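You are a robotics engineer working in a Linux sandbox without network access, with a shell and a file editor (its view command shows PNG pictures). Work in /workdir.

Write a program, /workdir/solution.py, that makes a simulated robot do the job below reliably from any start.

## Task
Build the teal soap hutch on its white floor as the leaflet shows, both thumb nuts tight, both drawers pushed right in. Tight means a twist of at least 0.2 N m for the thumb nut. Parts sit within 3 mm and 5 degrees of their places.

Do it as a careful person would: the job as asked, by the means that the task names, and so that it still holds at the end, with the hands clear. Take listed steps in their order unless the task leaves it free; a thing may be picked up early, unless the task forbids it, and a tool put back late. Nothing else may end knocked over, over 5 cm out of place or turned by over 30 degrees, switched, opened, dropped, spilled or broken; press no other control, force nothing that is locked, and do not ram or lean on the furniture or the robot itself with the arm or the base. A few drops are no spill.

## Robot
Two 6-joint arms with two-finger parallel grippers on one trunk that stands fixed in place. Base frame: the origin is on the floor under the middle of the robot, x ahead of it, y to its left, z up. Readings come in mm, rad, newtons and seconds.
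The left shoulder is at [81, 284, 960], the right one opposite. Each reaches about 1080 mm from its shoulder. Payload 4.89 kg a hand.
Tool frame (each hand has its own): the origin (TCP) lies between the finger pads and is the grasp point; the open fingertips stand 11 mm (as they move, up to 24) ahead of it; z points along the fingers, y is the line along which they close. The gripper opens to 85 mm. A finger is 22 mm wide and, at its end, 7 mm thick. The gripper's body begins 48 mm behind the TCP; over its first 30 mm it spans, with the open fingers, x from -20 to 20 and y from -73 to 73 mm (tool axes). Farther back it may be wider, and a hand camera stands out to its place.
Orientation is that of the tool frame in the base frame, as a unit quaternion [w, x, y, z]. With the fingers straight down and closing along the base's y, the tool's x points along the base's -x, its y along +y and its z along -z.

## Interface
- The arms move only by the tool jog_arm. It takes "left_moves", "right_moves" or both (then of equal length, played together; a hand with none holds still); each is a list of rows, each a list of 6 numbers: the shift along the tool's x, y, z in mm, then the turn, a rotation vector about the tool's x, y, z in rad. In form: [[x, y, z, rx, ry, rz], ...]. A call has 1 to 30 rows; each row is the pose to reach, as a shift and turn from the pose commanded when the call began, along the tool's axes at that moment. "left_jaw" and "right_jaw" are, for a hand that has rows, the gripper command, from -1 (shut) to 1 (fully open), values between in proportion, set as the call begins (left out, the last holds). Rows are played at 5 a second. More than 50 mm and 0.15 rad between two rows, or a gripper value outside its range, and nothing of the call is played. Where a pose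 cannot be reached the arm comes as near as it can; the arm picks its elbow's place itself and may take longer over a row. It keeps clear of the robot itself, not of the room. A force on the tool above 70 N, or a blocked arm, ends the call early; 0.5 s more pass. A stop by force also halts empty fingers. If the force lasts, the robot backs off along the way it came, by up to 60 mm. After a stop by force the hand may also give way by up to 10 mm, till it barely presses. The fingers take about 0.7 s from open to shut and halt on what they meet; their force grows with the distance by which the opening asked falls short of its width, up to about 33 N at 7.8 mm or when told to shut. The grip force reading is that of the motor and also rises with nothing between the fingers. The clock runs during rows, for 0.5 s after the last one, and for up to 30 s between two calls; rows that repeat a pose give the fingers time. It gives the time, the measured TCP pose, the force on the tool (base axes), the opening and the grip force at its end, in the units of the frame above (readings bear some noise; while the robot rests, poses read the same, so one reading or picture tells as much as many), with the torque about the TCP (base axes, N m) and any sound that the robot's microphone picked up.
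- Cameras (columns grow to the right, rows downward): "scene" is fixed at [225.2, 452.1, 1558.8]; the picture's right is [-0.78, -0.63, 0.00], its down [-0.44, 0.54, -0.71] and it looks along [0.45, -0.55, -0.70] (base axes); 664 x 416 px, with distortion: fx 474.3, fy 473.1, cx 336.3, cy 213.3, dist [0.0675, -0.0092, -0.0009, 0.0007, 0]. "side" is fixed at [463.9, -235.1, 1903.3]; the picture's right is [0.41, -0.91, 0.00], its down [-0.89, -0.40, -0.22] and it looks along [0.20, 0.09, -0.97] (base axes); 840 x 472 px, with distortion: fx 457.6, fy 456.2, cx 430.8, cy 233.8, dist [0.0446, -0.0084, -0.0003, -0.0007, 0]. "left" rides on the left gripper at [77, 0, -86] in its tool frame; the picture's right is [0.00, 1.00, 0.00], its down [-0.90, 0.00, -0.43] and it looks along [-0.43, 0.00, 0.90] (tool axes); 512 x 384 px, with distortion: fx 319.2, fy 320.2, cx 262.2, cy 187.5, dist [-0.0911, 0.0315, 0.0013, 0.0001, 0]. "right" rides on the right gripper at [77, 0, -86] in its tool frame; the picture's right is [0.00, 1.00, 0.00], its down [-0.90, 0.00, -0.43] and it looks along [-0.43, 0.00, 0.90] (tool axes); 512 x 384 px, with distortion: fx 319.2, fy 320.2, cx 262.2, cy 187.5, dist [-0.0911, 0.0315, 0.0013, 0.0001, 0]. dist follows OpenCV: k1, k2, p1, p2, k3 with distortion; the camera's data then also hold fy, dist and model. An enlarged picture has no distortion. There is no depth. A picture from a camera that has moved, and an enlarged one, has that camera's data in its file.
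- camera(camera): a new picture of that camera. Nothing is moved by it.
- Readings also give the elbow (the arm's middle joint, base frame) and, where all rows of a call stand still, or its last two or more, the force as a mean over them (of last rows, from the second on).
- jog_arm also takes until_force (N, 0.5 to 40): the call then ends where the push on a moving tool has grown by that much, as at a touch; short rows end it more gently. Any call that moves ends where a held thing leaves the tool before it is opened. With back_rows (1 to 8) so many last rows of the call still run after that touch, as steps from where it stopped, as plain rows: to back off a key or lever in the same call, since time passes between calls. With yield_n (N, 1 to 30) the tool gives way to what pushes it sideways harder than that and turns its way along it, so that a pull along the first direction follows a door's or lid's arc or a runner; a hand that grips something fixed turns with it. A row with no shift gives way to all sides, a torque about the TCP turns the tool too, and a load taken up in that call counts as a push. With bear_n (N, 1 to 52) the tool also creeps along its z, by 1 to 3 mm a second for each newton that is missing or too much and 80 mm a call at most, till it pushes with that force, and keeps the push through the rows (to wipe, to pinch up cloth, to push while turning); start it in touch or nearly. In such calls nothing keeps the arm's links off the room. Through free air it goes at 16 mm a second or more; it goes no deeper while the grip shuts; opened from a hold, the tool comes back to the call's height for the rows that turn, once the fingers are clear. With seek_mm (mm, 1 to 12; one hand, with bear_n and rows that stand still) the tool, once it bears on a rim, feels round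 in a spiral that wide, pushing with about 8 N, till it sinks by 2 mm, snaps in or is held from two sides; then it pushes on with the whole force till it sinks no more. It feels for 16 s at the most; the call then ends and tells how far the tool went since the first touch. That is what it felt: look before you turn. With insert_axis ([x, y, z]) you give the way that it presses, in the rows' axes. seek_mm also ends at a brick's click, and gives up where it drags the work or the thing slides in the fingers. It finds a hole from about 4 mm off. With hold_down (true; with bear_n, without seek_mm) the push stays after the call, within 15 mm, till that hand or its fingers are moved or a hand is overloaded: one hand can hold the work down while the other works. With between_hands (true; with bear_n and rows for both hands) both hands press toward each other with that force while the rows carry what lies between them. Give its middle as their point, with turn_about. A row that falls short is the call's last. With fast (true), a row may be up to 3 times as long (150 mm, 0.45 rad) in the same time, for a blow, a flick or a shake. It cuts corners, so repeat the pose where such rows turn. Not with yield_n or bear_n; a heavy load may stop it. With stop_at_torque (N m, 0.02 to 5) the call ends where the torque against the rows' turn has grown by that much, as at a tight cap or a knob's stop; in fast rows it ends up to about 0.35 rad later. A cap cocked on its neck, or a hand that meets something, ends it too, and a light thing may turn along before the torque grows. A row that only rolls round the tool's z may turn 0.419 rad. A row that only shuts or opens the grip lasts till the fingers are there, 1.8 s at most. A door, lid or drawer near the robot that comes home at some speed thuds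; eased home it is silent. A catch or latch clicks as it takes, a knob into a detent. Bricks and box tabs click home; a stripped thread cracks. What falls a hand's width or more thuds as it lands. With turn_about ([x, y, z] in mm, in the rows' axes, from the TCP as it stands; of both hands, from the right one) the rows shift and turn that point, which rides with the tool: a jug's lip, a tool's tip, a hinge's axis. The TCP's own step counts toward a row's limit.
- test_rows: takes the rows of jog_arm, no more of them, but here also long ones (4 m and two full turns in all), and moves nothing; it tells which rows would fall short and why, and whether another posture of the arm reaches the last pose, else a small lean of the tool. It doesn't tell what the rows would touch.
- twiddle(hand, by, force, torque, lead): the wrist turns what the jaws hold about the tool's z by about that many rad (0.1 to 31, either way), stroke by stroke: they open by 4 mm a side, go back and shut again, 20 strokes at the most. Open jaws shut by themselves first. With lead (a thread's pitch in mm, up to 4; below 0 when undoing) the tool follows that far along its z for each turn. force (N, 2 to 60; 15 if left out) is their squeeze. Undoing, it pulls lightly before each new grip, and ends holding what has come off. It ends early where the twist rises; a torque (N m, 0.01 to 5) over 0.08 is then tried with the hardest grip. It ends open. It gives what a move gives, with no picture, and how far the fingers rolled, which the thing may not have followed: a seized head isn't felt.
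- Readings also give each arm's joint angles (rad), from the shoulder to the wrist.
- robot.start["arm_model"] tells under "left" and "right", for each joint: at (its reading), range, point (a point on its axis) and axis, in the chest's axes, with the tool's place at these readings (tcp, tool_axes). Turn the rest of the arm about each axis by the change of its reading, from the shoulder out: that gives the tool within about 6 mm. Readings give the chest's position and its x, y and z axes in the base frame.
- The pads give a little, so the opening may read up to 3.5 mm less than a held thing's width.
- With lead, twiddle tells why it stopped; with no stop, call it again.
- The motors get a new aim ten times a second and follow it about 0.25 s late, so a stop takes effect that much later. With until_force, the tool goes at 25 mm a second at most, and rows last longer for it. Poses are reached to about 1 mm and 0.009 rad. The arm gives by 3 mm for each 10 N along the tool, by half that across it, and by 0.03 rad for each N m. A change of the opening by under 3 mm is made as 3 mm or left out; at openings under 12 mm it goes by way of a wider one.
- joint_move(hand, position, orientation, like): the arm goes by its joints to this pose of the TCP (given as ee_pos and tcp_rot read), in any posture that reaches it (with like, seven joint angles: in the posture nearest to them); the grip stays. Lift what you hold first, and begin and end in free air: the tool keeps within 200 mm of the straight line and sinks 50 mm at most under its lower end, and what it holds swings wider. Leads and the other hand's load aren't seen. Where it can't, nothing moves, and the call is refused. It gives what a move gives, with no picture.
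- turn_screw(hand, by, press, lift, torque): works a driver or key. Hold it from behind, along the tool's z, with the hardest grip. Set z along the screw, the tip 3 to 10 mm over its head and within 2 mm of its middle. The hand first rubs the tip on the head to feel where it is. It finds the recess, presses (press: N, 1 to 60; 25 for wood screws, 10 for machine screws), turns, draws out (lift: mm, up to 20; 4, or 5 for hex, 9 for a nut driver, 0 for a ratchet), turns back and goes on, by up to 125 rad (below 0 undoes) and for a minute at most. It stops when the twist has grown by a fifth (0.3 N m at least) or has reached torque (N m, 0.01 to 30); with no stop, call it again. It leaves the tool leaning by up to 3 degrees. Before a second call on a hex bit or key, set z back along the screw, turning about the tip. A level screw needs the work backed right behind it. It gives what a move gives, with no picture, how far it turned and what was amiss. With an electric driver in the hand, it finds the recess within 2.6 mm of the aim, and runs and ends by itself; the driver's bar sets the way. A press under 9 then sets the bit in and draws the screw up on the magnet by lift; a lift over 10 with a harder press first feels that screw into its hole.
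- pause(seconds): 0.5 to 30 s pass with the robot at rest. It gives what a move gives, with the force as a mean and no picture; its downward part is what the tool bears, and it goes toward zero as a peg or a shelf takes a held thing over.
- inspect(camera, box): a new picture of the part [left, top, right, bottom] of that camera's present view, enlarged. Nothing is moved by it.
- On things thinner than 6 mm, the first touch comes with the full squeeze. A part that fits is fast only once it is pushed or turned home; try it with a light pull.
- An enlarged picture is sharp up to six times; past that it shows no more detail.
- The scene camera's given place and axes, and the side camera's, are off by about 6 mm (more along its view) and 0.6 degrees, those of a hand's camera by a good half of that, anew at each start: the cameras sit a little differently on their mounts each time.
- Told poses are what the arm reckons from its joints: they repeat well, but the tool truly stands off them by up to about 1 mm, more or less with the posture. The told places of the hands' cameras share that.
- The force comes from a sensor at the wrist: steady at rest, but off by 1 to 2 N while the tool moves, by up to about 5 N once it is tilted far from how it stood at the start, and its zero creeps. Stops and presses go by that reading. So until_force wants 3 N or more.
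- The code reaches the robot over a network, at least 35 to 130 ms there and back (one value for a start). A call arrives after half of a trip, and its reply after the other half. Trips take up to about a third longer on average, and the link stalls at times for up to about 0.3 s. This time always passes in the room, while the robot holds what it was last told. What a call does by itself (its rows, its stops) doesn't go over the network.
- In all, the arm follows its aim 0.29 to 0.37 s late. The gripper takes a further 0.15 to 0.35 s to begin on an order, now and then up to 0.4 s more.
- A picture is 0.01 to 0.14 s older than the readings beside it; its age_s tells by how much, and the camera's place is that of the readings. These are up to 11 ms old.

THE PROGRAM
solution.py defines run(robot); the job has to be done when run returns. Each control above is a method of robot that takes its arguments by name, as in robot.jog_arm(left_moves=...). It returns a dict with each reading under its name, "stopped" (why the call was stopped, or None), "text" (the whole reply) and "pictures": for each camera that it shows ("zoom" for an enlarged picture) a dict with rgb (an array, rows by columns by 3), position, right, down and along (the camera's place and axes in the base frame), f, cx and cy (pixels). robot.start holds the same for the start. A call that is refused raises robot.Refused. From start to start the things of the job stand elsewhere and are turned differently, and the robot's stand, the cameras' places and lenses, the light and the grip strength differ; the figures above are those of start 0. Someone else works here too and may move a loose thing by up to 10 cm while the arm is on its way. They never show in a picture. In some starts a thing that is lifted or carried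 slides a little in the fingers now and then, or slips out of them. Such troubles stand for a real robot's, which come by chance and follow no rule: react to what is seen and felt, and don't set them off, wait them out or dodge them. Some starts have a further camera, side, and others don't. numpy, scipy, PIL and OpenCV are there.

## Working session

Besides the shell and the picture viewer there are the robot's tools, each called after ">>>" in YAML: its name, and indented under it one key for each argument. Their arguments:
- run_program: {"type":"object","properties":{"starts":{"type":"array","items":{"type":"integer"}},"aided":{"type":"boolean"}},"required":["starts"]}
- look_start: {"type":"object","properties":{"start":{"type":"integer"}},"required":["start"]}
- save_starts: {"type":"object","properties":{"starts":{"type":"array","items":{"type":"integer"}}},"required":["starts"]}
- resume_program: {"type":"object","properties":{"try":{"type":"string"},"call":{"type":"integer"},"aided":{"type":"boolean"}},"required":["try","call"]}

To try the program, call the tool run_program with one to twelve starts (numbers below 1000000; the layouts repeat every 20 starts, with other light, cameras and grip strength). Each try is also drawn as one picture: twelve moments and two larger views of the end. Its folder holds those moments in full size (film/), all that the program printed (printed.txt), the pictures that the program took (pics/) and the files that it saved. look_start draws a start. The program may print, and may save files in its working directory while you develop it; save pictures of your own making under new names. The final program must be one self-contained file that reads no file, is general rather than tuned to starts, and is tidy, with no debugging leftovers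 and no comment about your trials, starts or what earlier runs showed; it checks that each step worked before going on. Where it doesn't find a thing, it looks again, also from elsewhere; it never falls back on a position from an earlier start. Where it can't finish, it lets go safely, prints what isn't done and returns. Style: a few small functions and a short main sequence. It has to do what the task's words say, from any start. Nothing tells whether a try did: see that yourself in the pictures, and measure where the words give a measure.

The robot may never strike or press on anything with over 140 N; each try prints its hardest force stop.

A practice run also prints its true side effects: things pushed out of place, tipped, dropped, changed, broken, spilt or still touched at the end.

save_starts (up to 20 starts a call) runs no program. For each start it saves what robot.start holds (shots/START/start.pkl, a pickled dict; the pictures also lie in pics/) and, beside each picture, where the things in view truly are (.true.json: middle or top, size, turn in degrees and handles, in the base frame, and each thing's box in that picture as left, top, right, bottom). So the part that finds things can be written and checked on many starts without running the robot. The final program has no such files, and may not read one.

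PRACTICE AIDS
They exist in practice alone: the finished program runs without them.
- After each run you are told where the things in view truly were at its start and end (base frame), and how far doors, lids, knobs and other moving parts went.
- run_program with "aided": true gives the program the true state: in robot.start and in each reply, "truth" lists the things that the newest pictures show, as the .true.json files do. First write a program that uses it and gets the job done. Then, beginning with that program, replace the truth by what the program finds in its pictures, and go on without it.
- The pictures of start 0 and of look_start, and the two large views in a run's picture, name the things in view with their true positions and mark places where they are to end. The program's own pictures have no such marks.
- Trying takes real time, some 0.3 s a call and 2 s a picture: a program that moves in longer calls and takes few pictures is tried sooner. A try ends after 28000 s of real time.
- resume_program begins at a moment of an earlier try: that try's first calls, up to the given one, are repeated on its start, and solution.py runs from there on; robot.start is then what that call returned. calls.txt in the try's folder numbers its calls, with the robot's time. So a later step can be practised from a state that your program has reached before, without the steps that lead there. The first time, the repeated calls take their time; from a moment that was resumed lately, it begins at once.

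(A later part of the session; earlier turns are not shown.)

```bash
cd /workdir && ls && wc -l src/*.py && cat src/a_geom.py src/a2_parts.py
```

```text
build.py
pics
runs
shots
solution.py
src
start0
tmp
  160 src/a2_parts.py
  151 src/a_geom.py
   55 src/b2_search.py
  204 src/b_see.py
  218 src/c_arm.py
   51 src/d_plan.py
  105 src/e_find.py
  101 src/f_build.py
   86 src/zdev.py
 1131 total
"""Builds the soap hutch in the leaflet's order, guided by the two hand cameras.

Lengths are in mm and poses are 4 x 4 matrices in the base frame. A part's own axes are those
that it has in the finished hutch: x to the back, y to the left, z up.
"""
import collections
import copy
import functools
import itertools

import cv2
import numpy as np
from scipy.spatial.distance import cdist
from scipy.spatial.transform import Rotation

X, Y, Z = np.eye(3)
SAME = np.eye(4)
BENCH = 740.0


class Trouble(Exception):
    """A step that did not work."""


# ---------------------------------------------------------------- poses

def shift(x=0.0, y=0.0, z=0.0):
    pose = np.eye(4)
    pose[:3, 3] = x, y, z
    return pose


def twist(step):
    """The pose that shifts by step[:3] and turns by the rotation vector step[3:]."""
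    pose = shift(*step[:3])
    pose[:3, :3] = cv2.Rodrigues(np.array(step[3:], float))[0]
    return pose


def turn(axis, degrees):
    pose = np.eye(4)
    pose[:3, :3] = cv2.Rodrigues(axis * np.radians(degrees))[0]
    return pose


def turn_at(point, axis, degrees):
    return shift(*point) @ turn(axis, degrees) @ inv(shift(*point))


def fingers_down(yaw, tilt):
    """The tool with its fingers down, tilted forward about the line along which they close."""
    return turn(Z, yaw) @ turn(Y, 180 - tilt)


def inv(pose):
    return np.linalg.inv(pose)


def step_between(a, b):
    """The shift and turn that lead from pose a to pose b, along the axes of a."""
    way = inv(a) @ b
    return np.r_[way[:3, 3], Rotation.from_matrix(way[:3, :3]).as_rotvec()]


def apart(a, b):
    """How far two poses lie apart, in mm and degrees."""
    step = step_between(a, b)
    return np.linalg.norm(step[:3]), np.degrees(np.linalg.norm(step[3:]))


def placed(pose, points):
    return np.asarray(points) @ pose[:3, :3].T + pose[:3, 3]


def unit(v):
    return v / np.maximum(np.linalg.norm(v, axis=-1, keepdims=True), 1e-9)


# ---------------------------------------------------------------- shapes

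def loft(colour, outlines, axis, levels):
    """The faces and edges of a solid that has these outlines at rising levels along the axis 0, 1 or 2."""
    rings = np.array([np.insert(np.array(outline, float), axis, level, 1) for outline, level in zip(outlines, levels)])
    up = np.eye(3)[axis]
    if np.cross(rings[0], np.roll(rings[0], -1, 0)).sum(0) @ up < 0:
        rings = rings[:, ::-1]
    ahead = np.roll(rings, -1, 1)
    sides = unit(np.cross(ahead[:-1] - rings[:-1], rings[1:] - rings[:-1]))
    normals = np.concatenate([[sides[0] * 0 - up], sides, [sides[0] * 0 + up]])
    faces, edges = [(rings[0], -up, colour, False), (rings[-1], up, colour, False)], []
    for k, i in np.ndindex(rings.shape[:2]):
        edges.append((rings[k, i], ahead[k, i], normals[k, i], normals[k + 1, i]))
        if k < len(sides):
            rounded = max(sides[k, i] @ sides[k, i - 1], sides[k, i] @ sides[k, (i + 1) % len(rings[k])]) > 0.8
            faces.append((np.array([rings[k, i], ahead[k, i], ahead[k + 1, i], rings[k + 1, i]]), sides[k, i], colour, rounded))
            edges.append((rings[k, i], rings[k + 1, i], sides[k, i - 1], sides[k, i]))
    return faces, edges


def prism(colour, outline, axis, low, high):
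    return loft(colour, [outline] * 2, axis, sorted((low, high)))


def box(colour, xs, ys, zs):
    return prism(colour, [(xs[0], ys[0]), (xs[1], ys[0]), (xs[1], ys[1]), (xs[0], ys[1])], 2, *zs)


def arc(centre, radius, start, end, count):
    angles = np.radians(np.linspace(start, end, count))
    return list(np.c_[np.cos(angles), np.sin(angles)] * radius + centre)


def peg(colour, centre, width, axis, low, high):
    return prism(colour, arc(centre, width / 2, 0, 342, 20), axis, low, high)


def turned(colour, centre, widths, levels):
    return loft(colour, [arc(centre, width / 2, 0, 342, 20) for width in widths], 2, levels)


def both(size):
    return -size / 2, size / 2


class Thing:
    """A rigid thing made of prisms, with its pose as last measured."""

    def __init__(self, name, solids, pose=None):
        self.name, self.pose = name, pose
        self.faces = [face for faces, _ in solids for face in faces]
        self.edges = np.array([edge for _, edges in solids for edge in edges])
        ends = [np.array(edges)[:, :2].reshape(-1, 3) for _, edges in solids]
        self.boxes = np.array([(corners.min(0), corners.max(0)) for corners in ends])
        self.dots = np.vstack([np.linspace(a, b, int(np.linalg.norm(b - a) / 12) + 2) for a, b, _, _ in self.edges])
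        self.dots = self.dots[np.unique(np.round(self.dots / 3), axis=0, return_index=True)[1]]
        self.corners = np.array(list(itertools.product(*zip(self.dots.min(0), self.dots.max(0)))))

    def points(self):
        return placed(self.pose, self.dots)

    def distance(self, points):
        """How far each point lies outside the boxes round the solids."""
        local = placed(inv(self.pose), points)[:, None]
        out = np.maximum(self.boxes[:, 0] - local, local - self.boxes[:, 1])
        return (np.linalg.norm(np.maximum(out, 0), axis=2) + np.minimum(out.max(2), 0)).min(1)

    def at(self, pose):
        """The same thing, thought of as lying elsewhere."""
        other = copy.copy(self)
        other.pose = pose
        return other


# ---------------------------------------------------------------- the parts

HOLES = [(x, y) for y in (-135, 135) for x in (40, -55)]
PEGS = (-54, -18, 18, 54)
FLOOR_TOP, CHEEK_HEIGHT, DOWEL_DEPTH = 18.0, 165.0, 13.0


def floor_shape():
    return [box("white", (-84.9, 85), both(300), (0, 18)), box("teal", (-85, -84.9), both(300), (0, 17.9)),
            box("wood", (-75, 65), both(8), (18, 29.5)),
            *(peg("dark", hole, 10.3, 2, 18, 18.05) for hole in HOLES)]


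def dowel_shape(y=0.0, z=0.0):
    return turned("pale", (0, y), (5.3, 8, 8, 5.3), z + np.array([0, 2.5, 32.5, 35]))


def strip_shape(dowels):
    return [box("wood", both(30), both(160), (0, 17.5)), *(dowel_shape(y, 5) for y in dowels)]


def cheek_shape(inward):
    low = [(-85, 0), (85, 0), (85, 100), (-54, 100), (-54, 86.7), (-66, 86.7), (-66, 100), *arc((-73, 88), 12, 90, 180, 5)]
    high = [(85, 100), (85, 165), *arc((22, 145), 20, 90, 180, 6), *arc((-33, 135), 35, 0, -90, 8)]
    return [prism("teal", low, 1, *both(15)), prism("teal", high, 1, *both(15)), peg("steel", (35, 0), 5.7, 2, 165, 190),
            box("wood", (-74, 66), (7.5 * inward, 15.5 * inward), (52, 60)),
            box("wood", (70.5, 77.2), (1.5 * inward, 7.52 * inward), (1, 165.02))]


def shelf_shape():
    return [box("white", (-68, 77), both(253), (0, 8.6)), box("white", (-77, -68), both(253), (0, 19.4)),
            box("white", (-40, 77), both(9), (8.6, 41.4))]


def rod_shape():
    return [peg("steel", (0, 0), 9.5, 1, *both(289)), *(peg("steel", (0, 0), 15, 1, s * 144.5, s * 154) for s in (-1, 1))]


def roof_shape():
    return [box("teal", both(75), both(300), (0, 15)), box("teal", (28.5, 37.5), both(220), (15, 43)),
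            *(peg("dark", (-12.5, y), 7.5, 2, 15, 15.05) for y in (-135, 135))]


def drawer_shape():
    return [box("teal", (-77, -68), both(121), (0, 49.3)), box("white", (71, 77), both(109), (0, 45)),
            *(box("white", (-68, 77), (s * 54.5, s * 60.5), (0, 45)) for s in (-1, 1)),
            box("white", (-68, 71), both(109), (0, 4)),
            peg("white", (0, 27), 9, 0, -88.5, -77), peg("white", (0, 27), 17, 0, -94, -88.5)]


def fingertip(opening):
    """How far the fingertips stand ahead of the TCP."""
    return np.sqrt(57 ** 2 - (opening / 2 - 5) ** 2) - 32.6


def hand_shape(opening):
    gap, tip = opening / 2, fingertip(opening)
    finger = [(gap, tip), (gap + 7.5, tip), (gap + 7.5, tip - 8), (gap + 14, tip - 8), (gap + 14, tip - 42), (gap, tip - 42)]
    links = [(gap, tip - 43), (gap + 14, tip - 36), (gap + 32, tip - 42), (62 + 0.12 * opening, -62 - 0.3 * opening),
             (45, -100), (0, -100), (0, -47), (0.7 * gap, -47)]
    return [*(prism("dark", np.array(part) * [side, 1], 0, *both(width))
              for part, width in ((finger, 22), (links, 36)) for side in (-1, 1)),
            box("dark", (58, 95), both(28), (-116, -80)), box("dark", (-54, -30), both(28), (-116, -80)),
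            prism("dark", arc((0, 0), 39, 0, 315, 8), 2, -200, -100)]


Grip = collections.namedtuple("Grip", "cost pose width point")


def pinches(points, yaw, width, tilts, cost=0.0):
    """Grips whose fingertips cross one of the points, the first being the best; yaw 0 closes along y."""
    return [Grip(cost + 0.3 * k + (tilt / 40) ** 2, shift(*point) @ fingers_down(yaw + flip, tilt)
                 @ shift(-np.clip(0.3 * tilt, -11, 11), 0, -fingertip(width)), width, np.array(point, float))
            for k, point in enumerate(points) for flip in (0, 180) for tilt in tilts]


def spins(axis, step):
    return [turn(axis, angle) for angle in range(0, 360, step)]


class Part(Thing):
    """A thing to build in.

    home is its place, seen from the floor. rise lifts it out of where it lies. alike are the turns
    that leave it looking the same. ways gives, for a grip, the ways in as a cost and the part's
    poses, seen from its home.
    """

    def __init__(self, name, solids, home, grips, rise, ways, alike=(SAME,)):
        super().__init__(name, solids)
        self.home, self.grips, self.rise, self.ways, self.alike = shift(*home), grips, rise, ways, alike


def from_above(height):
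    return lambda grip: [(0, [shift(z=height), SAME])]


def from_front(distance, height):
    return lambda grip: [(0, [shift(-distance, 0, height), shift(z=height), SAME])]


def panel_ways(grip):
    """Where the arm is too short, the panel enters leaning and the grooves then set it upright in the fingers."""
    return [(lean / 2 + short / 8, [*(shift(z=CHEEK_HEIGHT + z) @ turn(Y, -lean) for z in (7, -3)),
                                    *(shift(z=z) @ turn_at(grip.point, Y, -lean) for z in (CHEEK_HEIGHT - 15, short))])
            for lean in range(0, 22, 3) for short in (0, 12, 24)]


def roof_ways(grip):
    """The holes have play enough for the roof to lean a little."""
    return [(lean / 2, [shift(z=z) @ turn_at((-37.5, 0, 0), Y, -lean) for z in (31, 0)]) for lean in (0, 2, 4)]


def dowel(hole):
    return Part("dowel", [dowel_shape()], (*hole, FLOOR_TOP - DOWEL_DEPTH),
                pinches([(0, 0, 19)], 0, 8, range(-40, 41, 10))[:9], 30, from_above(DOWEL_DEPTH + 6), spins(Z, 15))


def cheek(name, side):
    return Part(name, cheek_shape(-side), (0, 135 * side, FLOOR_TOP),
                pinches([(18, 0, 138), (-15, 0, 84), (-32, 0, 76)], 0, 15, range(-60, 61, 10)), 45,
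                from_above(35 - DOWEL_DEPTH + 6))


def panel():
    return Part("back panel", [box("white", both(6), both(265), (0, 162.5))], (73.8, 0, FLOOR_TOP),
                [grip for y in range(-100, 101, 25) for grip in pinches([(0, y, 142)], 90, 6, range(-60, 61, 10), (y / 70) ** 2)],
                45, panel_ways, spins(Z, 180))


def shelf():
    return Part("shelf", shelf_shape(), (-7, 0, FLOOR_TOP + 60),
                pinches([(x, 0, 15) for x in (0, 15, -15, 30, -25)], 0, 9, range(-30, 31, 10)), 30, from_front(165, 4))


def rod():
    return Part("rod", rod_shape(), (-60, 0, FLOOR_TOP + 91.5),
                [grip for y in (0, -30, 30) for grip in pinches([(0, y, -10)], 90, 9.5, range(-40, 41, 10), abs(y) / 30)],
                30, lambda grip: [(abs(roll) / 40, [shift(z=z) @ turn(Y, -roll) for z in (20, 0)]) for roll in (0, 15, 30, 45)],
                spins(Z, 180))


def roof():
    tilts = range(-50, 51, 10)
    return Part("roof", roof_shape(), (47.5, 0, FLOOR_TOP + CHEEK_HEIGHT),
                [grip for y in range(-90, 91, 30) for grip in pinches([(33, y, 19)], 90, 9, tilts, (y / 40) ** 2)
                 + pinches([(0, y, 3.5)], 90, 75, tilts, 1 + (y / 40) ** 2)], 30, roof_ways)


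def nut(side):
    return Part("thumb nut", [peg("brass", (0, 0), 27, 2, 4, 15.5)], (35, 135 * side, FLOOR_TOP + CHEEK_HEIGHT + 15),
                pinches([(0, 0, 4)], 0, 27, range(-40, 41, 5))[:17], 30, from_above(16), spins(Z, 15))


def drawer(side):
    return Part("drawer", drawer_shape(), (-7, 65.75 * side, FLOOR_TOP),
                pinches([(-72.5, y, 24) for y in (25, -25)], 90, 9, range(-30, 31, 10)), 30,
                lambda grip: [(0, [shift(-165, 0, 3), shift(-55, 0, 3), shift(-55)])])
```

```bash
cd /workdir && cat src/b_see.py src/b2_search.py
```

```text
# ---------------------------------------------------------------- fitting shapes to pictures

LAB = {"bench": (42, 10, 16), "white": (72, 1, 4), "teal": (55, -30, -3), "wood": (50, 14, 30),
       "pale": (62, 10, 28), "brass": (55, 3, 48), "steel": (42, 0, 2), "dark": (12, 2, 3)}
BEVEL = 0.6  # the radius to which the parts' edges are rounded


class Picture:
    """An undistorted picture; its pose has the columns right, down, along and position."""

    def __init__(self, data, mount):
        self.f, self.centre = data["f"], np.array([data["cx"], data["cy"]])
        self.pose = shift(*data["position"])
        axes = np.array([data["right"], data["down"], data["along"]]).T
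        self.pose[:3, :3] = Rotation.from_matrix(axes).as_matrix()
        self.pose = self.pose @ mount
        rgb = cv2.GaussianBlur(data["rgb"].astype(np.float32) / 255, (0, 0), 0.7)
        self.lab = cv2.cvtColor(rgb, cv2.COLOR_RGB2Lab)
        self.size = np.array(self.lab.shape[1::-1])
        self.hands = []

    def project(self, points):
        """Pixels and depths of points of the base frame."""
        local = placed(inv(self.pose), points)
        return local[..., :2] / np.maximum(local[..., 2:], 1) * self.f + self.centre, local[..., 2]


def render(picture, things):
    """The nearness (one over depth), look and colour that each pixel ought to have."""
    near = np.zeros(picture.size[::-1], np.float32)
    index = np.zeros(near.shape, np.int32)
    looks, colours = [hash(("bench", 0, 0, 2))], [LAB["bench"]]
    for thing in things + picture.hands:
        view = inv(picture.pose) @ thing.pose
        for corners, normal, colour, rounded in thing.faces:
            local, facing = placed(view, corners), view[:3, :3] @ normal
            if facing @ local[0] >= 0 or local[:, 2].min() < 8:
                continue
            pixels = local[:, :2] / local[:, 2:] * picture.f + picture.centre
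            low = np.maximum(pixels.min(0).astype(int), 0)
            high = np.minimum(pixels.max(0).astype(int) + 2, picture.size)
            if (high <= low).any():
                continue
            inside = np.zeros((high - low)[::-1], np.uint8)
            cv2.fillPoly(inside, [np.round((pixels - low) * 16).astype(np.int32)], 1, shift=4)
            u, v = ((np.arange(low[k], high[k]) - picture.centre[k]) / picture.f for k in (0, 1))
            nearness = (facing[0] * u + facing[1] * v[:, None] + facing[2]) / (facing @ local[0])
            nearness = nearness.clip(1 / local[:, 2].max(), 1 / local[:, 2].min())
            window = np.s_[low[1]:high[1], low[0]:high[0]]
            front = (inside > 0) & (nearness > near[window])
            near[window][front], index[window][front] = nearness[front], len(looks)
            way = () if rounded else np.round(2 * thing.pose[:3, :3] @ normal).astype(int).tolist()
            looks.append(hash((colour, *way)))
            colours.append(LAB[colour])
    return cv2.erode(near, np.ones((3, 3))), np.array(looks)[index], np.array(colours, np.float32)[index]


def outline(picture, thing, rendering):
    """Points on the edges of a thing that the picture ought to show.

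    Gives the points, their pixels, the direction across the edge, the colour step to expect
    in that direction, and whether the edge stands apart from others.
    """
    a, b = placed(thing.pose, thing.edges[:, 0]), placed(thing.pose, thing.edges[:, 1])
    normals = thing.edges[:, 2:] @ thing.pose[:3, :3].T
    front = np.einsum("eki,ei->ek", normals, picture.pose[:3, 3] - a) > 0
    sharp = (normals[:, 0] * normals[:, 1]).sum(1) < 0.8
    corner = normals.sum(1)
    rim = unit(np.cross(b - a, a - picture.pose[:3, 3]))
    rim = np.where(front.all(1)[:, None], unit(corner), rim * np.sign((rim * corner).sum(1))[:, None])
    a, b = (end + BEVEL * sharp[:, None] * (rim - corner) for end in (a, b))
    (from_pixel, from_depth), (to_pixel, to_depth) = picture.project(a), picture.project(b)
    shown = ((front.sum(1) == 1) | (front.all(1) & sharp)) & (np.minimum(from_depth, to_depth) > 20)
    counts = np.ceil(np.linalg.norm(to_pixel - from_pixel, axis=1) / 4).clip(1, 300).astype(int) * shown
    edge = np.repeat(np.arange(len(a)), counts)
    along = (np.arange(len(edge)) - (np.cumsum(counts) - counts)[edge] + 0.5) / counts[edge]
    points = a[edge] + along[:, None] * (b - a)[edge]
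    pixels, depth = picture.project(points)
    across = unit(to_pixel - from_pixel)[edge, ::-1] * [1, -1]
    near, look, colour = rendering

    def beside(image, offset):
        u, v = np.round(pixels + offset * across).clip(0, picture.size - 1).astype(int).T
        return image[v, u]

    keep = ((pixels > 5) & (pixels < picture.size - 6)).all(1) & (beside(near, 0) * (depth - 2) < 1)
    keep &= beside(look, -1.6) != beside(look, 1.6)
    alone = (beside(look, -4) == beside(look, -1.6)) & (beside(look, 4) == beside(look, 1.6))
    step = beside(colour, 1.6) - beside(colour, -1.6)
    return points[keep], pixels[keep], across[keep], step[keep], alone[keep]


def contrast(picture, pixels, across, step, reach):
    """How strong an edge of the expected sense is at each pixel from -reach to reach across."""
    line = pixels[:, None] + np.arange(-reach - 1, reach + 2)[:, None] * across[:, None]
    aside = 1.2 * across[:, None, ::-1] * [1, -1]
    lab = sum(cv2.remap(picture.lab, (line + k * aside).astype(np.float32), None, cv2.INTER_LINEAR,
                        borderMode=cv2.BORDER_REPLICATE) for k in (-1, 0, 1)) / 3
    slope = (lab[:, 2:] - lab[:, :-2]) / 2
    sense = np.einsum("npi,ni->np", unit(slope), unit(step * [0.5, 1, 1]))
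    return np.linalg.norm(slope, axis=2) * np.where(step.any(1)[:, None], (1 + 2 * sense).clip(0, 1), 1)


def leverage(picture, points, across, pose):
    """How far each point moves across its edge, in pixels, for a small step of pose."""
    local = placed(inv(picture.pose), points)
    inward = -(across * local[:, :2]).sum(1) / local[:, 2]
    pull = np.c_[across, inward] * picture.f / local[:, 2:] @ picture.pose[:3, :3].T @ pose[:3, :3]
    return np.c_[pull, np.cross(placed(inv(pose), points), pull)]


def best_step(strength, rows, spread, expected):
    """The step, within about its spread, that lays the most points on edges."""
    if len(rows) < 10:
        return np.zeros(6)
    strength = cv2.GaussianBlur((strength / (strength + 3)).astype(np.float32), (7, 1), 1.2)
    strength[:, [0, -1]] = strength.mean()
    reach, random = strength.shape[1] // 2, np.random.default_rng(0)
    best, some = np.zeros((1, 6)), np.arange(len(rows))[::len(rows) // 400 + 1]
    for scale in (1.0, 0.4, 0.2, 0.1):
        steps = np.r_[best, best[random.integers(len(best), size=2000)] + random.normal(size=(2000, 6)) * spread * scale]
        at = np.round(steps @ rows[some].T + expected[some] + reach).astype(int).clip(0, 2 * reach)
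        score = strength[some, at].mean(1) - 0.003 * ((steps / spread) ** 2).sum(1)
        best = steps[np.argsort(-score)[:20]]
    return best[0]


def nearest_peaks(strength, expected, width):
    """For each point the offset of the edge near the expected one, and how much it counts."""
    before, here, after = strength[:, :-2], strength[:, 1:-1], strength[:, 2:]
    offset = np.arange(here.shape[1]) - here.shape[1] // 2
    offset = offset + (0.5 * (before - after) / np.minimum(before + after - 2 * here, -1e-6)).clip(-1, 1)
    peak = (here >= before) & (here > after)
    weight = peak * here ** 2 / (here ** 2 + 2) * np.exp(-0.5 * ((offset - expected[:, None]) / width) ** 2)
    pick = np.arange(len(weight)), weight.argmax(1)
    return offset[pick], weight[pick]


def edge_samples(pictures, scene, things, movers, reach):
    """For each point on the things' outlines: how the movers and the mount shift it, the contrast
    across it, how far to trust it, and the numbers of its thing and its picture."""
    samples = []
    for picture in pictures:
        rendering = render(picture, things + [thing for thing in scene if thing not in things])
        for k, thing in enumerate(things):
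            points, pixels, across, step, alone = outline(picture, thing, rendering)
            if len(points):
                rows = np.zeros((len(points), len(movers) + 1, 6))
                rows[:, -1] = rows[:, movers.index(picture)] = -leverage(picture, points, across, picture.pose)
                if thing in movers:
                    rows[:, k] = leverage(picture, points, across, thing.pose)
                samples.append((rows.reshape(len(points), -1), contrast(picture, pixels, across, step, reach),
                                np.where(alone, 0.3, 0.04), np.full(len(points), k), np.full(len(points), movers.index(picture))))
    return [np.concatenate(column) for column in zip(*samples)]


def fit(pictures, scene, spreads, anchors=(), wobble=(1e-3, 1e-6), mount=(1e-3, 1e-6)):
    """Moves things, each by about its spread at most, till their edges lie on those in the pictures.

    Anchors are things that stay. Each picture may be off by wobble (mm, rad), and all of them
    together by mount. Gives the share of its edges that each thing was found to have, and the
    correction of the mount.
    """
    things, movers = [*spreads, *anchors], [*spreads, *pictures]
    spread = np.concatenate([*spreads.values(), *[np.repeat(wobble, 3)] * len(pictures), np.repeat(mount, 3)])
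    moved = np.zeros(len(spread))
    for reach, widths in ((30, (3, 2, 1.5)), (8, (2.5, 1.5, 1, 1)), (4, (1.2, 1, 0.8, 0.8))):
        samples = edge_samples(pictures, scene, things, movers, reach)
        if not samples:
            return dict.fromkeys(things, 0.0), SAME
        rows, strength, trust, owner, source = samples
        expected = np.zeros(len(rows))
        for k in reversed(range(len(movers) if reach > 10 else 0)):
            block, mine = np.s_[6 * k:6 * k + 6], (owner == k) & (k < len(spreads))
            mine |= (source == k) & ((owner >= len(spreads)) | (mount[0] > 1))
            room = spread[block] + spread[-6:] * (k >= len(spreads))
            expected += rows[:, block] @ best_step(strength[mine], rows[mine, block], room, expected[mine])
        for width in widths:
            offset, weight = nearest_peaks(strength, expected, width)
            weighted = rows.T * (weight * trust)
            step = np.linalg.solve(weighted @ rows + np.diag(spread ** -2.0), weighted @ offset - moved / spread ** 2)
            expected = rows @ step
        moved += step
        for k, mover in enumerate(movers):
            mover.pose = mover.pose @ twist(step[6 * k:6 * k + 6] + step[-6:] * (mover in pictures))
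    found = {thing: (weight[owner == k] > 0.2).sum() / ((owner == k).sum() + 5) for k, thing in enumerate(things)}
    return found, twist(moved[-6:])


def hue(lab):
    """Which of a few plain colours each pixel is nearest to, however brightly it is lit."""
    plain = np.array([LAB[colour] for colour in ("bench", "white", "teal", "brass")], float)
    return cdist(*(c[:, 1:] / (c[:, :1] + 16) for c in (lab, plain))).argmin(1)


def colour_share(pictures, thing, scene):
    """The share of a thing's pixels that have the colour they ought to."""
    others, right = [t for t in scene if t is not thing], []
    for picture in pictures:
        near, _, colour = render(picture, others + [thing])
        mine = near > render(picture, others)[0]
        right += list(hue(picture.lab[mine]) == hue(colour[mine]))
    return sum(right) / (len(right) + 5)

# ---------------------------------------------------------------- searching the bench

CELL = 4.0
AREA_LOW, AREA_CELLS = np.array([440.0, -1020.0]), np.array([200, 430])


class Survey:
    """The colour slopes that several pictures agree on, in level planes over the bench."""

    def __init__(self, pictures):
        self.pictures, self.planes = pictures, {}
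        self.sources = [np.dstack([cv2.GaussianBlur(p.lab, (0, 0), p.f / 330) * np.float32([0.5, 1, 1]),
                                   render(p, [])[0] == 0]).astype(np.float32) for p in pictures]

    def plane(self, height):
        level = round(height / 5)
        if level not in self.planes:
            xs, ys = np.meshgrid(*(AREA_LOW[k] + CELL * np.arange(AREA_CELLS[k]) for k in (0, 1)), indexing="ij")
            total, count = 0, 0
            for picture, source in zip(self.pictures, self.sources):
                pixels, _ = picture.project(np.dstack([xs, ys, np.full_like(xs, 5 * level)]))
                flat = cv2.remap(source, pixels.astype(np.float32), None, cv2.INTER_LINEAR)
                seen = cv2.erode(flat[..., 3], np.ones((5, 5))) > 0.99
                slope = np.dstack(np.gradient(flat[..., :3], axis=(0, 1))).transpose(2, 0, 1)
                total, count = total + seen * slope / (np.linalg.norm(slope, axis=0) + 3), count + seen
            self.planes[level] = np.float32(total / (count + 0.3))
        return self.planes[level]

    def match(self, thing, pose):
        """For every cell of the bench, how well the thing would fit there, lying as in pose."""
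        eye = shift(-300, 0, pose[2, 3] + 470) @ turn(Y, 147) @ turn(Z, -90)
        model = Picture(dict(f=400, cx=160, cy=160, rgb=np.zeros((320, 320, 3)), position=eye[:3, 3],
                             right=eye[:3, 0], down=eye[:3, 1], along=eye[:3, 2]), SAME)
        ghost = thing.at(pose)
        points, _, across, step, _ = outline(model, ghost, render(model, [ghost]))
        way = unit(leverage(model, points, across, SAME)[:, :2])
        weights = np.float32(way[:, :, None] * unit(step * [0.5, 1, 1])[:, None]).reshape(-1, 6)
        chosen = np.flatnonzero(step.any(1))
        chosen, inner = chosen[::len(chosen) // 90 + 1], AREA_CELLS - 90
        score = np.zeros(inner, np.float32)
        for k in chosen:
            i, j = np.round(points[k, :2] / CELL).astype(int).clip(-45, 45) + 45
            score += np.einsum("c,cij->ij", weights[k], self.plane(points[k, 2])[:, i:i + inner[0], j:j + inner[1]])
        return score / max(len(chosen), 1)

    def guesses(self, thing, lies, count):
        """The likeliest poses of a thing, out of all places and the given ways to lie."""
        scores, found = np.array([self.match(thing, lie) for lie in lies]), []
        for _ in range(count):
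            k, i, j = np.unravel_index(scores.argmax(), scores.shape)
            found.append(shift(*(AREA_LOW + CELL * (np.array([i, j]) + 45))) @ lies[k])
            alike = [np.linalg.norm(step_between(lies[k], lie)[3:]) < 0.6 for lie in lies]
            scores[alike, max(i - 5, 0):i + 6, max(j - 5, 0):j + 7] = -1
        return found
```

```bash
cd /workdir && cat src/c_arm.py src/d_plan.py
```

```text
# ---------------------------------------------------------------- the arms

UPPER_ARM, FOREARM, WRIST_OFFSET, WRIST_LINK, WRIST_TO_TCP = 425, 392, 134, 100, 242
WIDE = 85.0


@functools.lru_cache
def gripper(opening):
    return Thing("gripper", hand_shape(opening))


class Arm:
    """One arm with its gripper and camera.

    Its posture is told by six numbers: the bearing, radius and height of the wrist, seen from
    the shoulder, and the pitch, lean and roll of the tool.
    """

    def __init__(self, cell, name, side):
        self.cell, self.name, self.side = cell, name, side
        self.shoulder = shift(*cell.reading["chest position"]) @ shift(60, 420 * side)
        self.lens = Picture(cell.reading["pictures"][name], SAME)
        self.camera, self.mount = inv(self.pose) @ self.lens.pose, SAME
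        self.aim, self.load, self.grip = self.pose, None, None
        self.rest = shift(430, 470 * side, BENCH + 420) @ fingers_down(0, 10)

    def read(self, what):
        return np.array(self.cell.reading[f"{self.name}_{what}"], float)

    @property
    def pose(self):
        pose = shift(*self.read("ee_pos"))
        pose[:3, :3] = Rotation.from_quat(np.roll(self.read("tcp_rot"), -1)).as_matrix()
        return pose

    @property
    def opening(self):
        return float(self.read("opening").clip(0, WIDE))

    @property
    def other(self):
        return next(arm for arm in self.cell.arms if arm is not self)

    def posture(self, pose):
        x, y, z = placed(inv(self.shoulder) @ pose, -WRIST_TO_TCP * Z)
        radius = np.sqrt(max(x * x + y * y - WRIST_OFFSET ** 2, 1))
        bearing = np.degrees(np.arctan2(y, x) + self.side * np.arctan2(WRIST_OFFSET, radius))
        axes = turn(Z, -bearing) @ pose @ turn(Y, 180)
        angles = np.arctan2(axes[0, 2], axes[2, 2]), np.arcsin(-axes[1, 2].clip(-1, 1)), np.arctan2(axes[1, 0], axes[1, 1])
        return np.r_[bearing, radius - WRIST_LINK * np.cos(angles[0]), z + WRIST_LINK * np.sin(angles[0]), np.degrees(angles)]

    def chain(self, posture):
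        """The tool's pose in a posture, and balls (centre and radius) that fill out the arm."""
        bearing, radius, height, pitch, lean, roll = posture
        plane, across = self.shoulder @ turn(Z, bearing), -self.side * WRIST_OFFSET
        link = plane @ shift(radius, across, height) @ turn(Y, pitch)
        hand = link @ shift(WRIST_LINK) @ turn(X, lean) @ turn(Z, roll) @ turn(Y, 180) @ shift(z=WRIST_TO_TCP)
        span = np.hypot(radius, height)
        rise = np.arctan2(height, radius) + np.arccos(min((span ** 2 + UPPER_ARM ** 2 - FOREARM ** 2) / (2 * span * UPPER_ARM), 1))
        elbow, wrist = UPPER_ARM * np.array([np.cos(rise), 0, np.sin(rise)]), np.array([radius, 0, height])
        centres = np.vstack([placed(plane, np.linspace(elbow, wrist, 8)),
                             placed(plane, np.linspace(wrist - 0.15 * across * Y, wrist + 0.7 * across * Y, 4)),
                             placed(link, np.outer((-20, 25, 70), X)),
                             placed(hand, np.outer((-265, -220, -175, -130), Z))])
        return hand, np.c_[centres, np.full(len(centres), 50)]

    def spare(self, pose):
        """About how many mm the arm has to spare in this pose; below 0 it is out of reach."""
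        bearing, radius, height, pitch, lean, roll = self.posture(pose)
        return min(UPPER_ARM + FOREARM - np.hypot(radius, height), radius - 220, 6 * (170 - abs(roll)),
                   6 * (72 - abs(lean)), 6 * (70 - abs(pitch + 20)), 6 * (80 - abs(bearing)))

    def balls(self, pose):
        hand = [(0, 0, -10, 45), (0, 35, -70, 45), (0, -35, -70, 45), (70, 0, -98, 35)]
        return np.vstack([self.chain(self.posture(pose))[1], [(*placed(pose, ball[:3]), ball[3]) for ball in hand]])

    def gaps(self, pose, opening, things, load=None, balls=None):
        """The room that the arm and its load, at this pose, leave to the bench, to things and to balls."""
        dots = [placed(pose, gripper(round(opening)).dots)]
        dots += [load.at(pose @ inv(self.grip)).points()] if load else []
        body = np.vstack([np.insert(np.vstack(dots), 3, 0, axis=1), self.chain(self.posture(pose))[1]])
        low, high = body[:, :3] - body[:, 3:], body[:, :3] + body[:, 3:]
        gaps = [low[:, 2].min() - BENCH]
        for thing in things:
            corners = placed(thing.pose, thing.corners)
            close = body[((low < corners.max(0) + 50) & (high > corners.min(0) - 50)).all(1)]
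            if len(close):
                gaps.append((thing.distance(close[:, :3]) - close[:, 3]).min())
        if balls is not None:
            gaps.append((cdist(body[:, :3], balls[:, :3]) - body[:, 3:] - balls[:, 3]).min() - 25)
        return np.array(gaps)

    def call(self, control, **options):
        self.cell.reading.update(getattr(self.cell.robot, control)(**options))
        for arm in self.cell.arms:
            if arm.load:
                arm.load.pose = arm.pose @ inv(arm.grip)
        return self.cell.reading["stopped"]

    def play(self, poses, opening=None, **options):
        """Moves the tool through the poses, one a row; gives why it was stopped, if it was."""
        if opening is not None:
            options[f"{self.name}_jaw"] = float(np.clip(2 * opening / WIDE - 1, -1, 1))
        for k in range(0, len(poses), 30):
            rows = [step_between(self.aim, pose).tolist() for pose in poses[k:k + 30]]
            stopped = self.call("jog_arm", **{f"{self.name}_moves": rows}, **options)
            self.aim = self.pose if stopped or "bear_n" in options else self.aim @ twist(rows[-1])
            if stopped:
                return stopped
        return None

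    def slide(self, goal, stride=25.0, **options):
        """Moves the tool in a straight line, by stride a row."""
        step = step_between(self.aim, goal)
        count = int(max(np.linalg.norm(step[:3]), np.linalg.norm(step[3:]) * 300) / stride) + 1
        return self.play([self.aim @ twist(step * k / count) for k in range(1, count + 1)], **options)

    def jaws(self, opening):
        self.play([self.aim] * 3, opening)

    def route(self, goal):
        """Rows that lead to the goal, over and in front of what is in the way, or None."""
        ends = np.array([self.posture(self.aim), self.posture(goal)])
        things, balls = self.cell.obstacles(self.load), self.other.balls(self.other.pose)
        best, least = None, np.inf
        for up, back in sorted(itertools.product((0, 50, 110, 180, 260), (0, 90, 190)), key=sum):
            cost = (up + back) / 300
            if cost >= least:
                break
            vias = ends + [0, -back, up, 0, 0, 0]
            vias[:, 1] = np.minimum(vias[:, 1], np.sqrt(np.maximum((UPPER_ARM + FOREARM - 12) ** 2 - vias[:, 2] ** 2, 0)))
            poses = self.rows_through([ends[0], *vias, ends[1]] if cost else ends)
            for pose in poses[:-1]:
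                gaps = self.gaps(pose, self.opening, things, self.load, balls)
                cost += np.exp(1.5 - gaps / 7).sum() if gaps.min() > 2 else np.inf
                if cost >= least:
                    break
            else:
                best, least = poses, cost
        return best

    def rows_through(self, postures):
        poses = []
        for a, b in zip(postures, postures[1:]):
            marks = [self.chain(posture)[0] for posture in np.linspace(a, b, 9)]
            longest = max(max(np.array(apart(*pair)) / (36, 6.5)) for pair in zip(marks, marks[1:]))
            poses += [self.chain(posture)[0] for posture in np.linspace(a, b, int(8 * longest) + 2)[1:]]
        return poses

    def travel(self, goal, opening=None):
        """Takes the tool through free air to the goal; the other arm makes room if it has to."""
        poses = self.route(goal)
        if poses is None and not self.other.load and apart(self.other.pose, self.other.rest)[0] > 20:
            self.other.travel(self.other.rest)
            poses = self.route(goal)
        if poses is None:
            raise Trouble(f"the {self.name} arm finds no free way")
        stopped = self.play(poses + [goal], opening)
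        if stopped or apart(self.pose, goal)[0] > 8:
            self.aim = self.pose
            raise Trouble(f"the {self.name} arm stopped on its way ({stopped})")
        self.aim = self.aim @ twist(0.3 * step_between(self.aim, self.pose))

    def snap(self, points=None):
        """A picture by this hand's camera, enlarged to show the points."""
        low, high = np.zeros(2), self.lens.size
        if points is not None:
            self.lens.pose = self.pose @ self.camera
            pixels, depth = self.lens.project(points)
            pixels = pixels.clip(0, high)
            half = np.maximum(np.ptp(pixels, axis=0) / 2 + 10, high * np.clip(42 / depth.mean(), 1 / 12, 1))
            middle = (pixels.min(0) + pixels.max(0)) / 2
            low, high = np.maximum(middle - half, 0), np.minimum(middle + half, high)
        reply = self.cell.robot.inspect(camera=self.name, box=[int(v) for v in (*low, *high)])
        picture = Picture(reply["pictures"]["zoom"], self.mount)
        picture.hands = [gripper(round(arm.opening)).at(arm.pose) for arm in self.cell.arms]
        return picture

    def eye_pose(self, target, yaw, pitch, distance):
        """The tool's pose from which the camera sees the target a little off the fingers."""
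        sight = self.camera @ turn(X, 5)
        pose = fingers_down(yaw, pitch - np.degrees(np.arccos(sight[2, 2])))
        return shift(*(target - placed(pose @ sight, distance * Z))) @ pose

    def watch(self, points, way, distance=420.0, keep_off=()):
        """Takes the camera to where it has a free view of the points, from about the given way."""
        target, options = points.mean(0), []
        balls = np.vstack([self.other.balls(pose) for pose in (self.other.pose, *keep_off)])
        for yaw, pitch, far in itertools.product(range(-135, 136, 15), (15, 30, 42, 54, 66), (1, 1.3, 1.7, 2.2)):
            pose = self.eye_pose(target, yaw, pitch, far * distance)
            if self.spare(pose) > 25:
                eye = (pose @ self.camera)[:3, 3]
                rays = np.linspace(points, eye, 20)[2:]
                hidden = (cdist(rays.reshape(-1, 3), balls[:, :3]) < balls[:, 3]).any(1).reshape(len(rays), -1)
                for thing in self.cell.things:
                    hidden |= (thing.distance(rays.reshape(-1, 3)) < 0).reshape(hidden.shape)
                cost = 1 - unit(target - eye) @ unit(way) + 0.3 * far + hidden.any(0).mean()
                options.append((cost + apart(self.pose, pose)[0] / 4000, len(options), pose))
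        for _, _, pose in sorted(options):
            if self.gaps(pose, WIDE, self.cell.obstacles(), balls=balls).min() > 35 and self.route(pose):
                return self.travel(pose, WIDE)
        raise Trouble(f"the {self.name} camera finds no view")


class Cell:
    """The robot, the things that it has seen, and fences round what else it must keep clear of."""

    def __init__(self, robot):
        self.robot, self.reading = robot, dict(robot.start)
        self.arms = [Arm(self, "left", 1), Arm(self, "right", -1)]
        self.floor = Thing("floor", floor_shape())
        self.things, self.hutch = [], [self.floor]
        self.fences = [Thing("not yet seen", [box("bench", (550, 1200), both(2000), (0, 200))], shift(z=BENCH))]

    def obstacles(self, but=None):
        return [thing for thing in self.things if thing is not but] + self.fences


# ---------------------------------------------------------------- choosing a hand and a grip

STAND_OFF = 70.0
Plan = collections.namedtuple("Plan", "cost arm grip take way")


def wider(grip):
    return min(grip.width + 14, WIDE)


def strain(arm, poses, near, opening, things):
    """What it costs to go through poses at the edge of the reach, and through near close to things."""
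    spare = np.array([arm.spare(pose) for pose in poses])
    if spare.min() < 4:
        return np.inf
    gaps = np.concatenate([arm.gaps(pose, opening, things) for pose in near])
    return np.exp(2 - spare / 14).sum() + np.exp(0.5 - gaps / 4).sum() if gaps.min() > 0.5 else np.inf


def best_take(cell, arm, part, grip):
    """The least strain of taking the part, and the turn that leaves it alike to do it with."""
    options = []
    for alike in part.alike:
        pose = part.pose @ alike @ grip.pose
        near = [pose, pose @ shift(z=-30), pose @ shift(z=-STAND_OFF)]
        options.append((strain(arm, near + [shift(z=part.rise) @ pose], near, wider(grip), cell.obstacles()), alike))
    return min(options, key=lambda option: option[0])


def best_way(cell, arm, part, grip):
    """The least strain of building the part in, and the part's poses on that way."""
    options = []
    for alike, (cost, way) in itertools.product(part.alike, part.ways(grip)):
        way = [cell.floor.pose @ part.home @ pose @ alike for pose in way]
        poses = [pose @ grip.pose for pose in way]
        poses += [poses[-1] @ shift(z=-40), shift(z=8) @ poses[0]]
        options.append((cost + strain(arm, poses, poses[:-1], wider(grip), cell.obstacles(part)), way))
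    return min(options, key=lambda option: option[0])


def choose(cell, part):
    """The easiest plan to take a part from where it lies to its home, or None."""
    best = Plan(np.inf, None, None, None, None)
    for grip, arm in itertools.product(sorted(part.grips, key=lambda grip: grip.cost), cell.arms):
        cost, take = best_take(cell, arm, part, grip) if grip.cost < best.cost else (np.inf, None)
        if grip.cost + cost < best.cost:
            more, way = best_way(cell, arm, part, grip)
            best = min(best, Plan(grip.cost + cost + more, arm, grip, take, way), key=lambda plan: plan.cost)
    return best if best.arm else None
```

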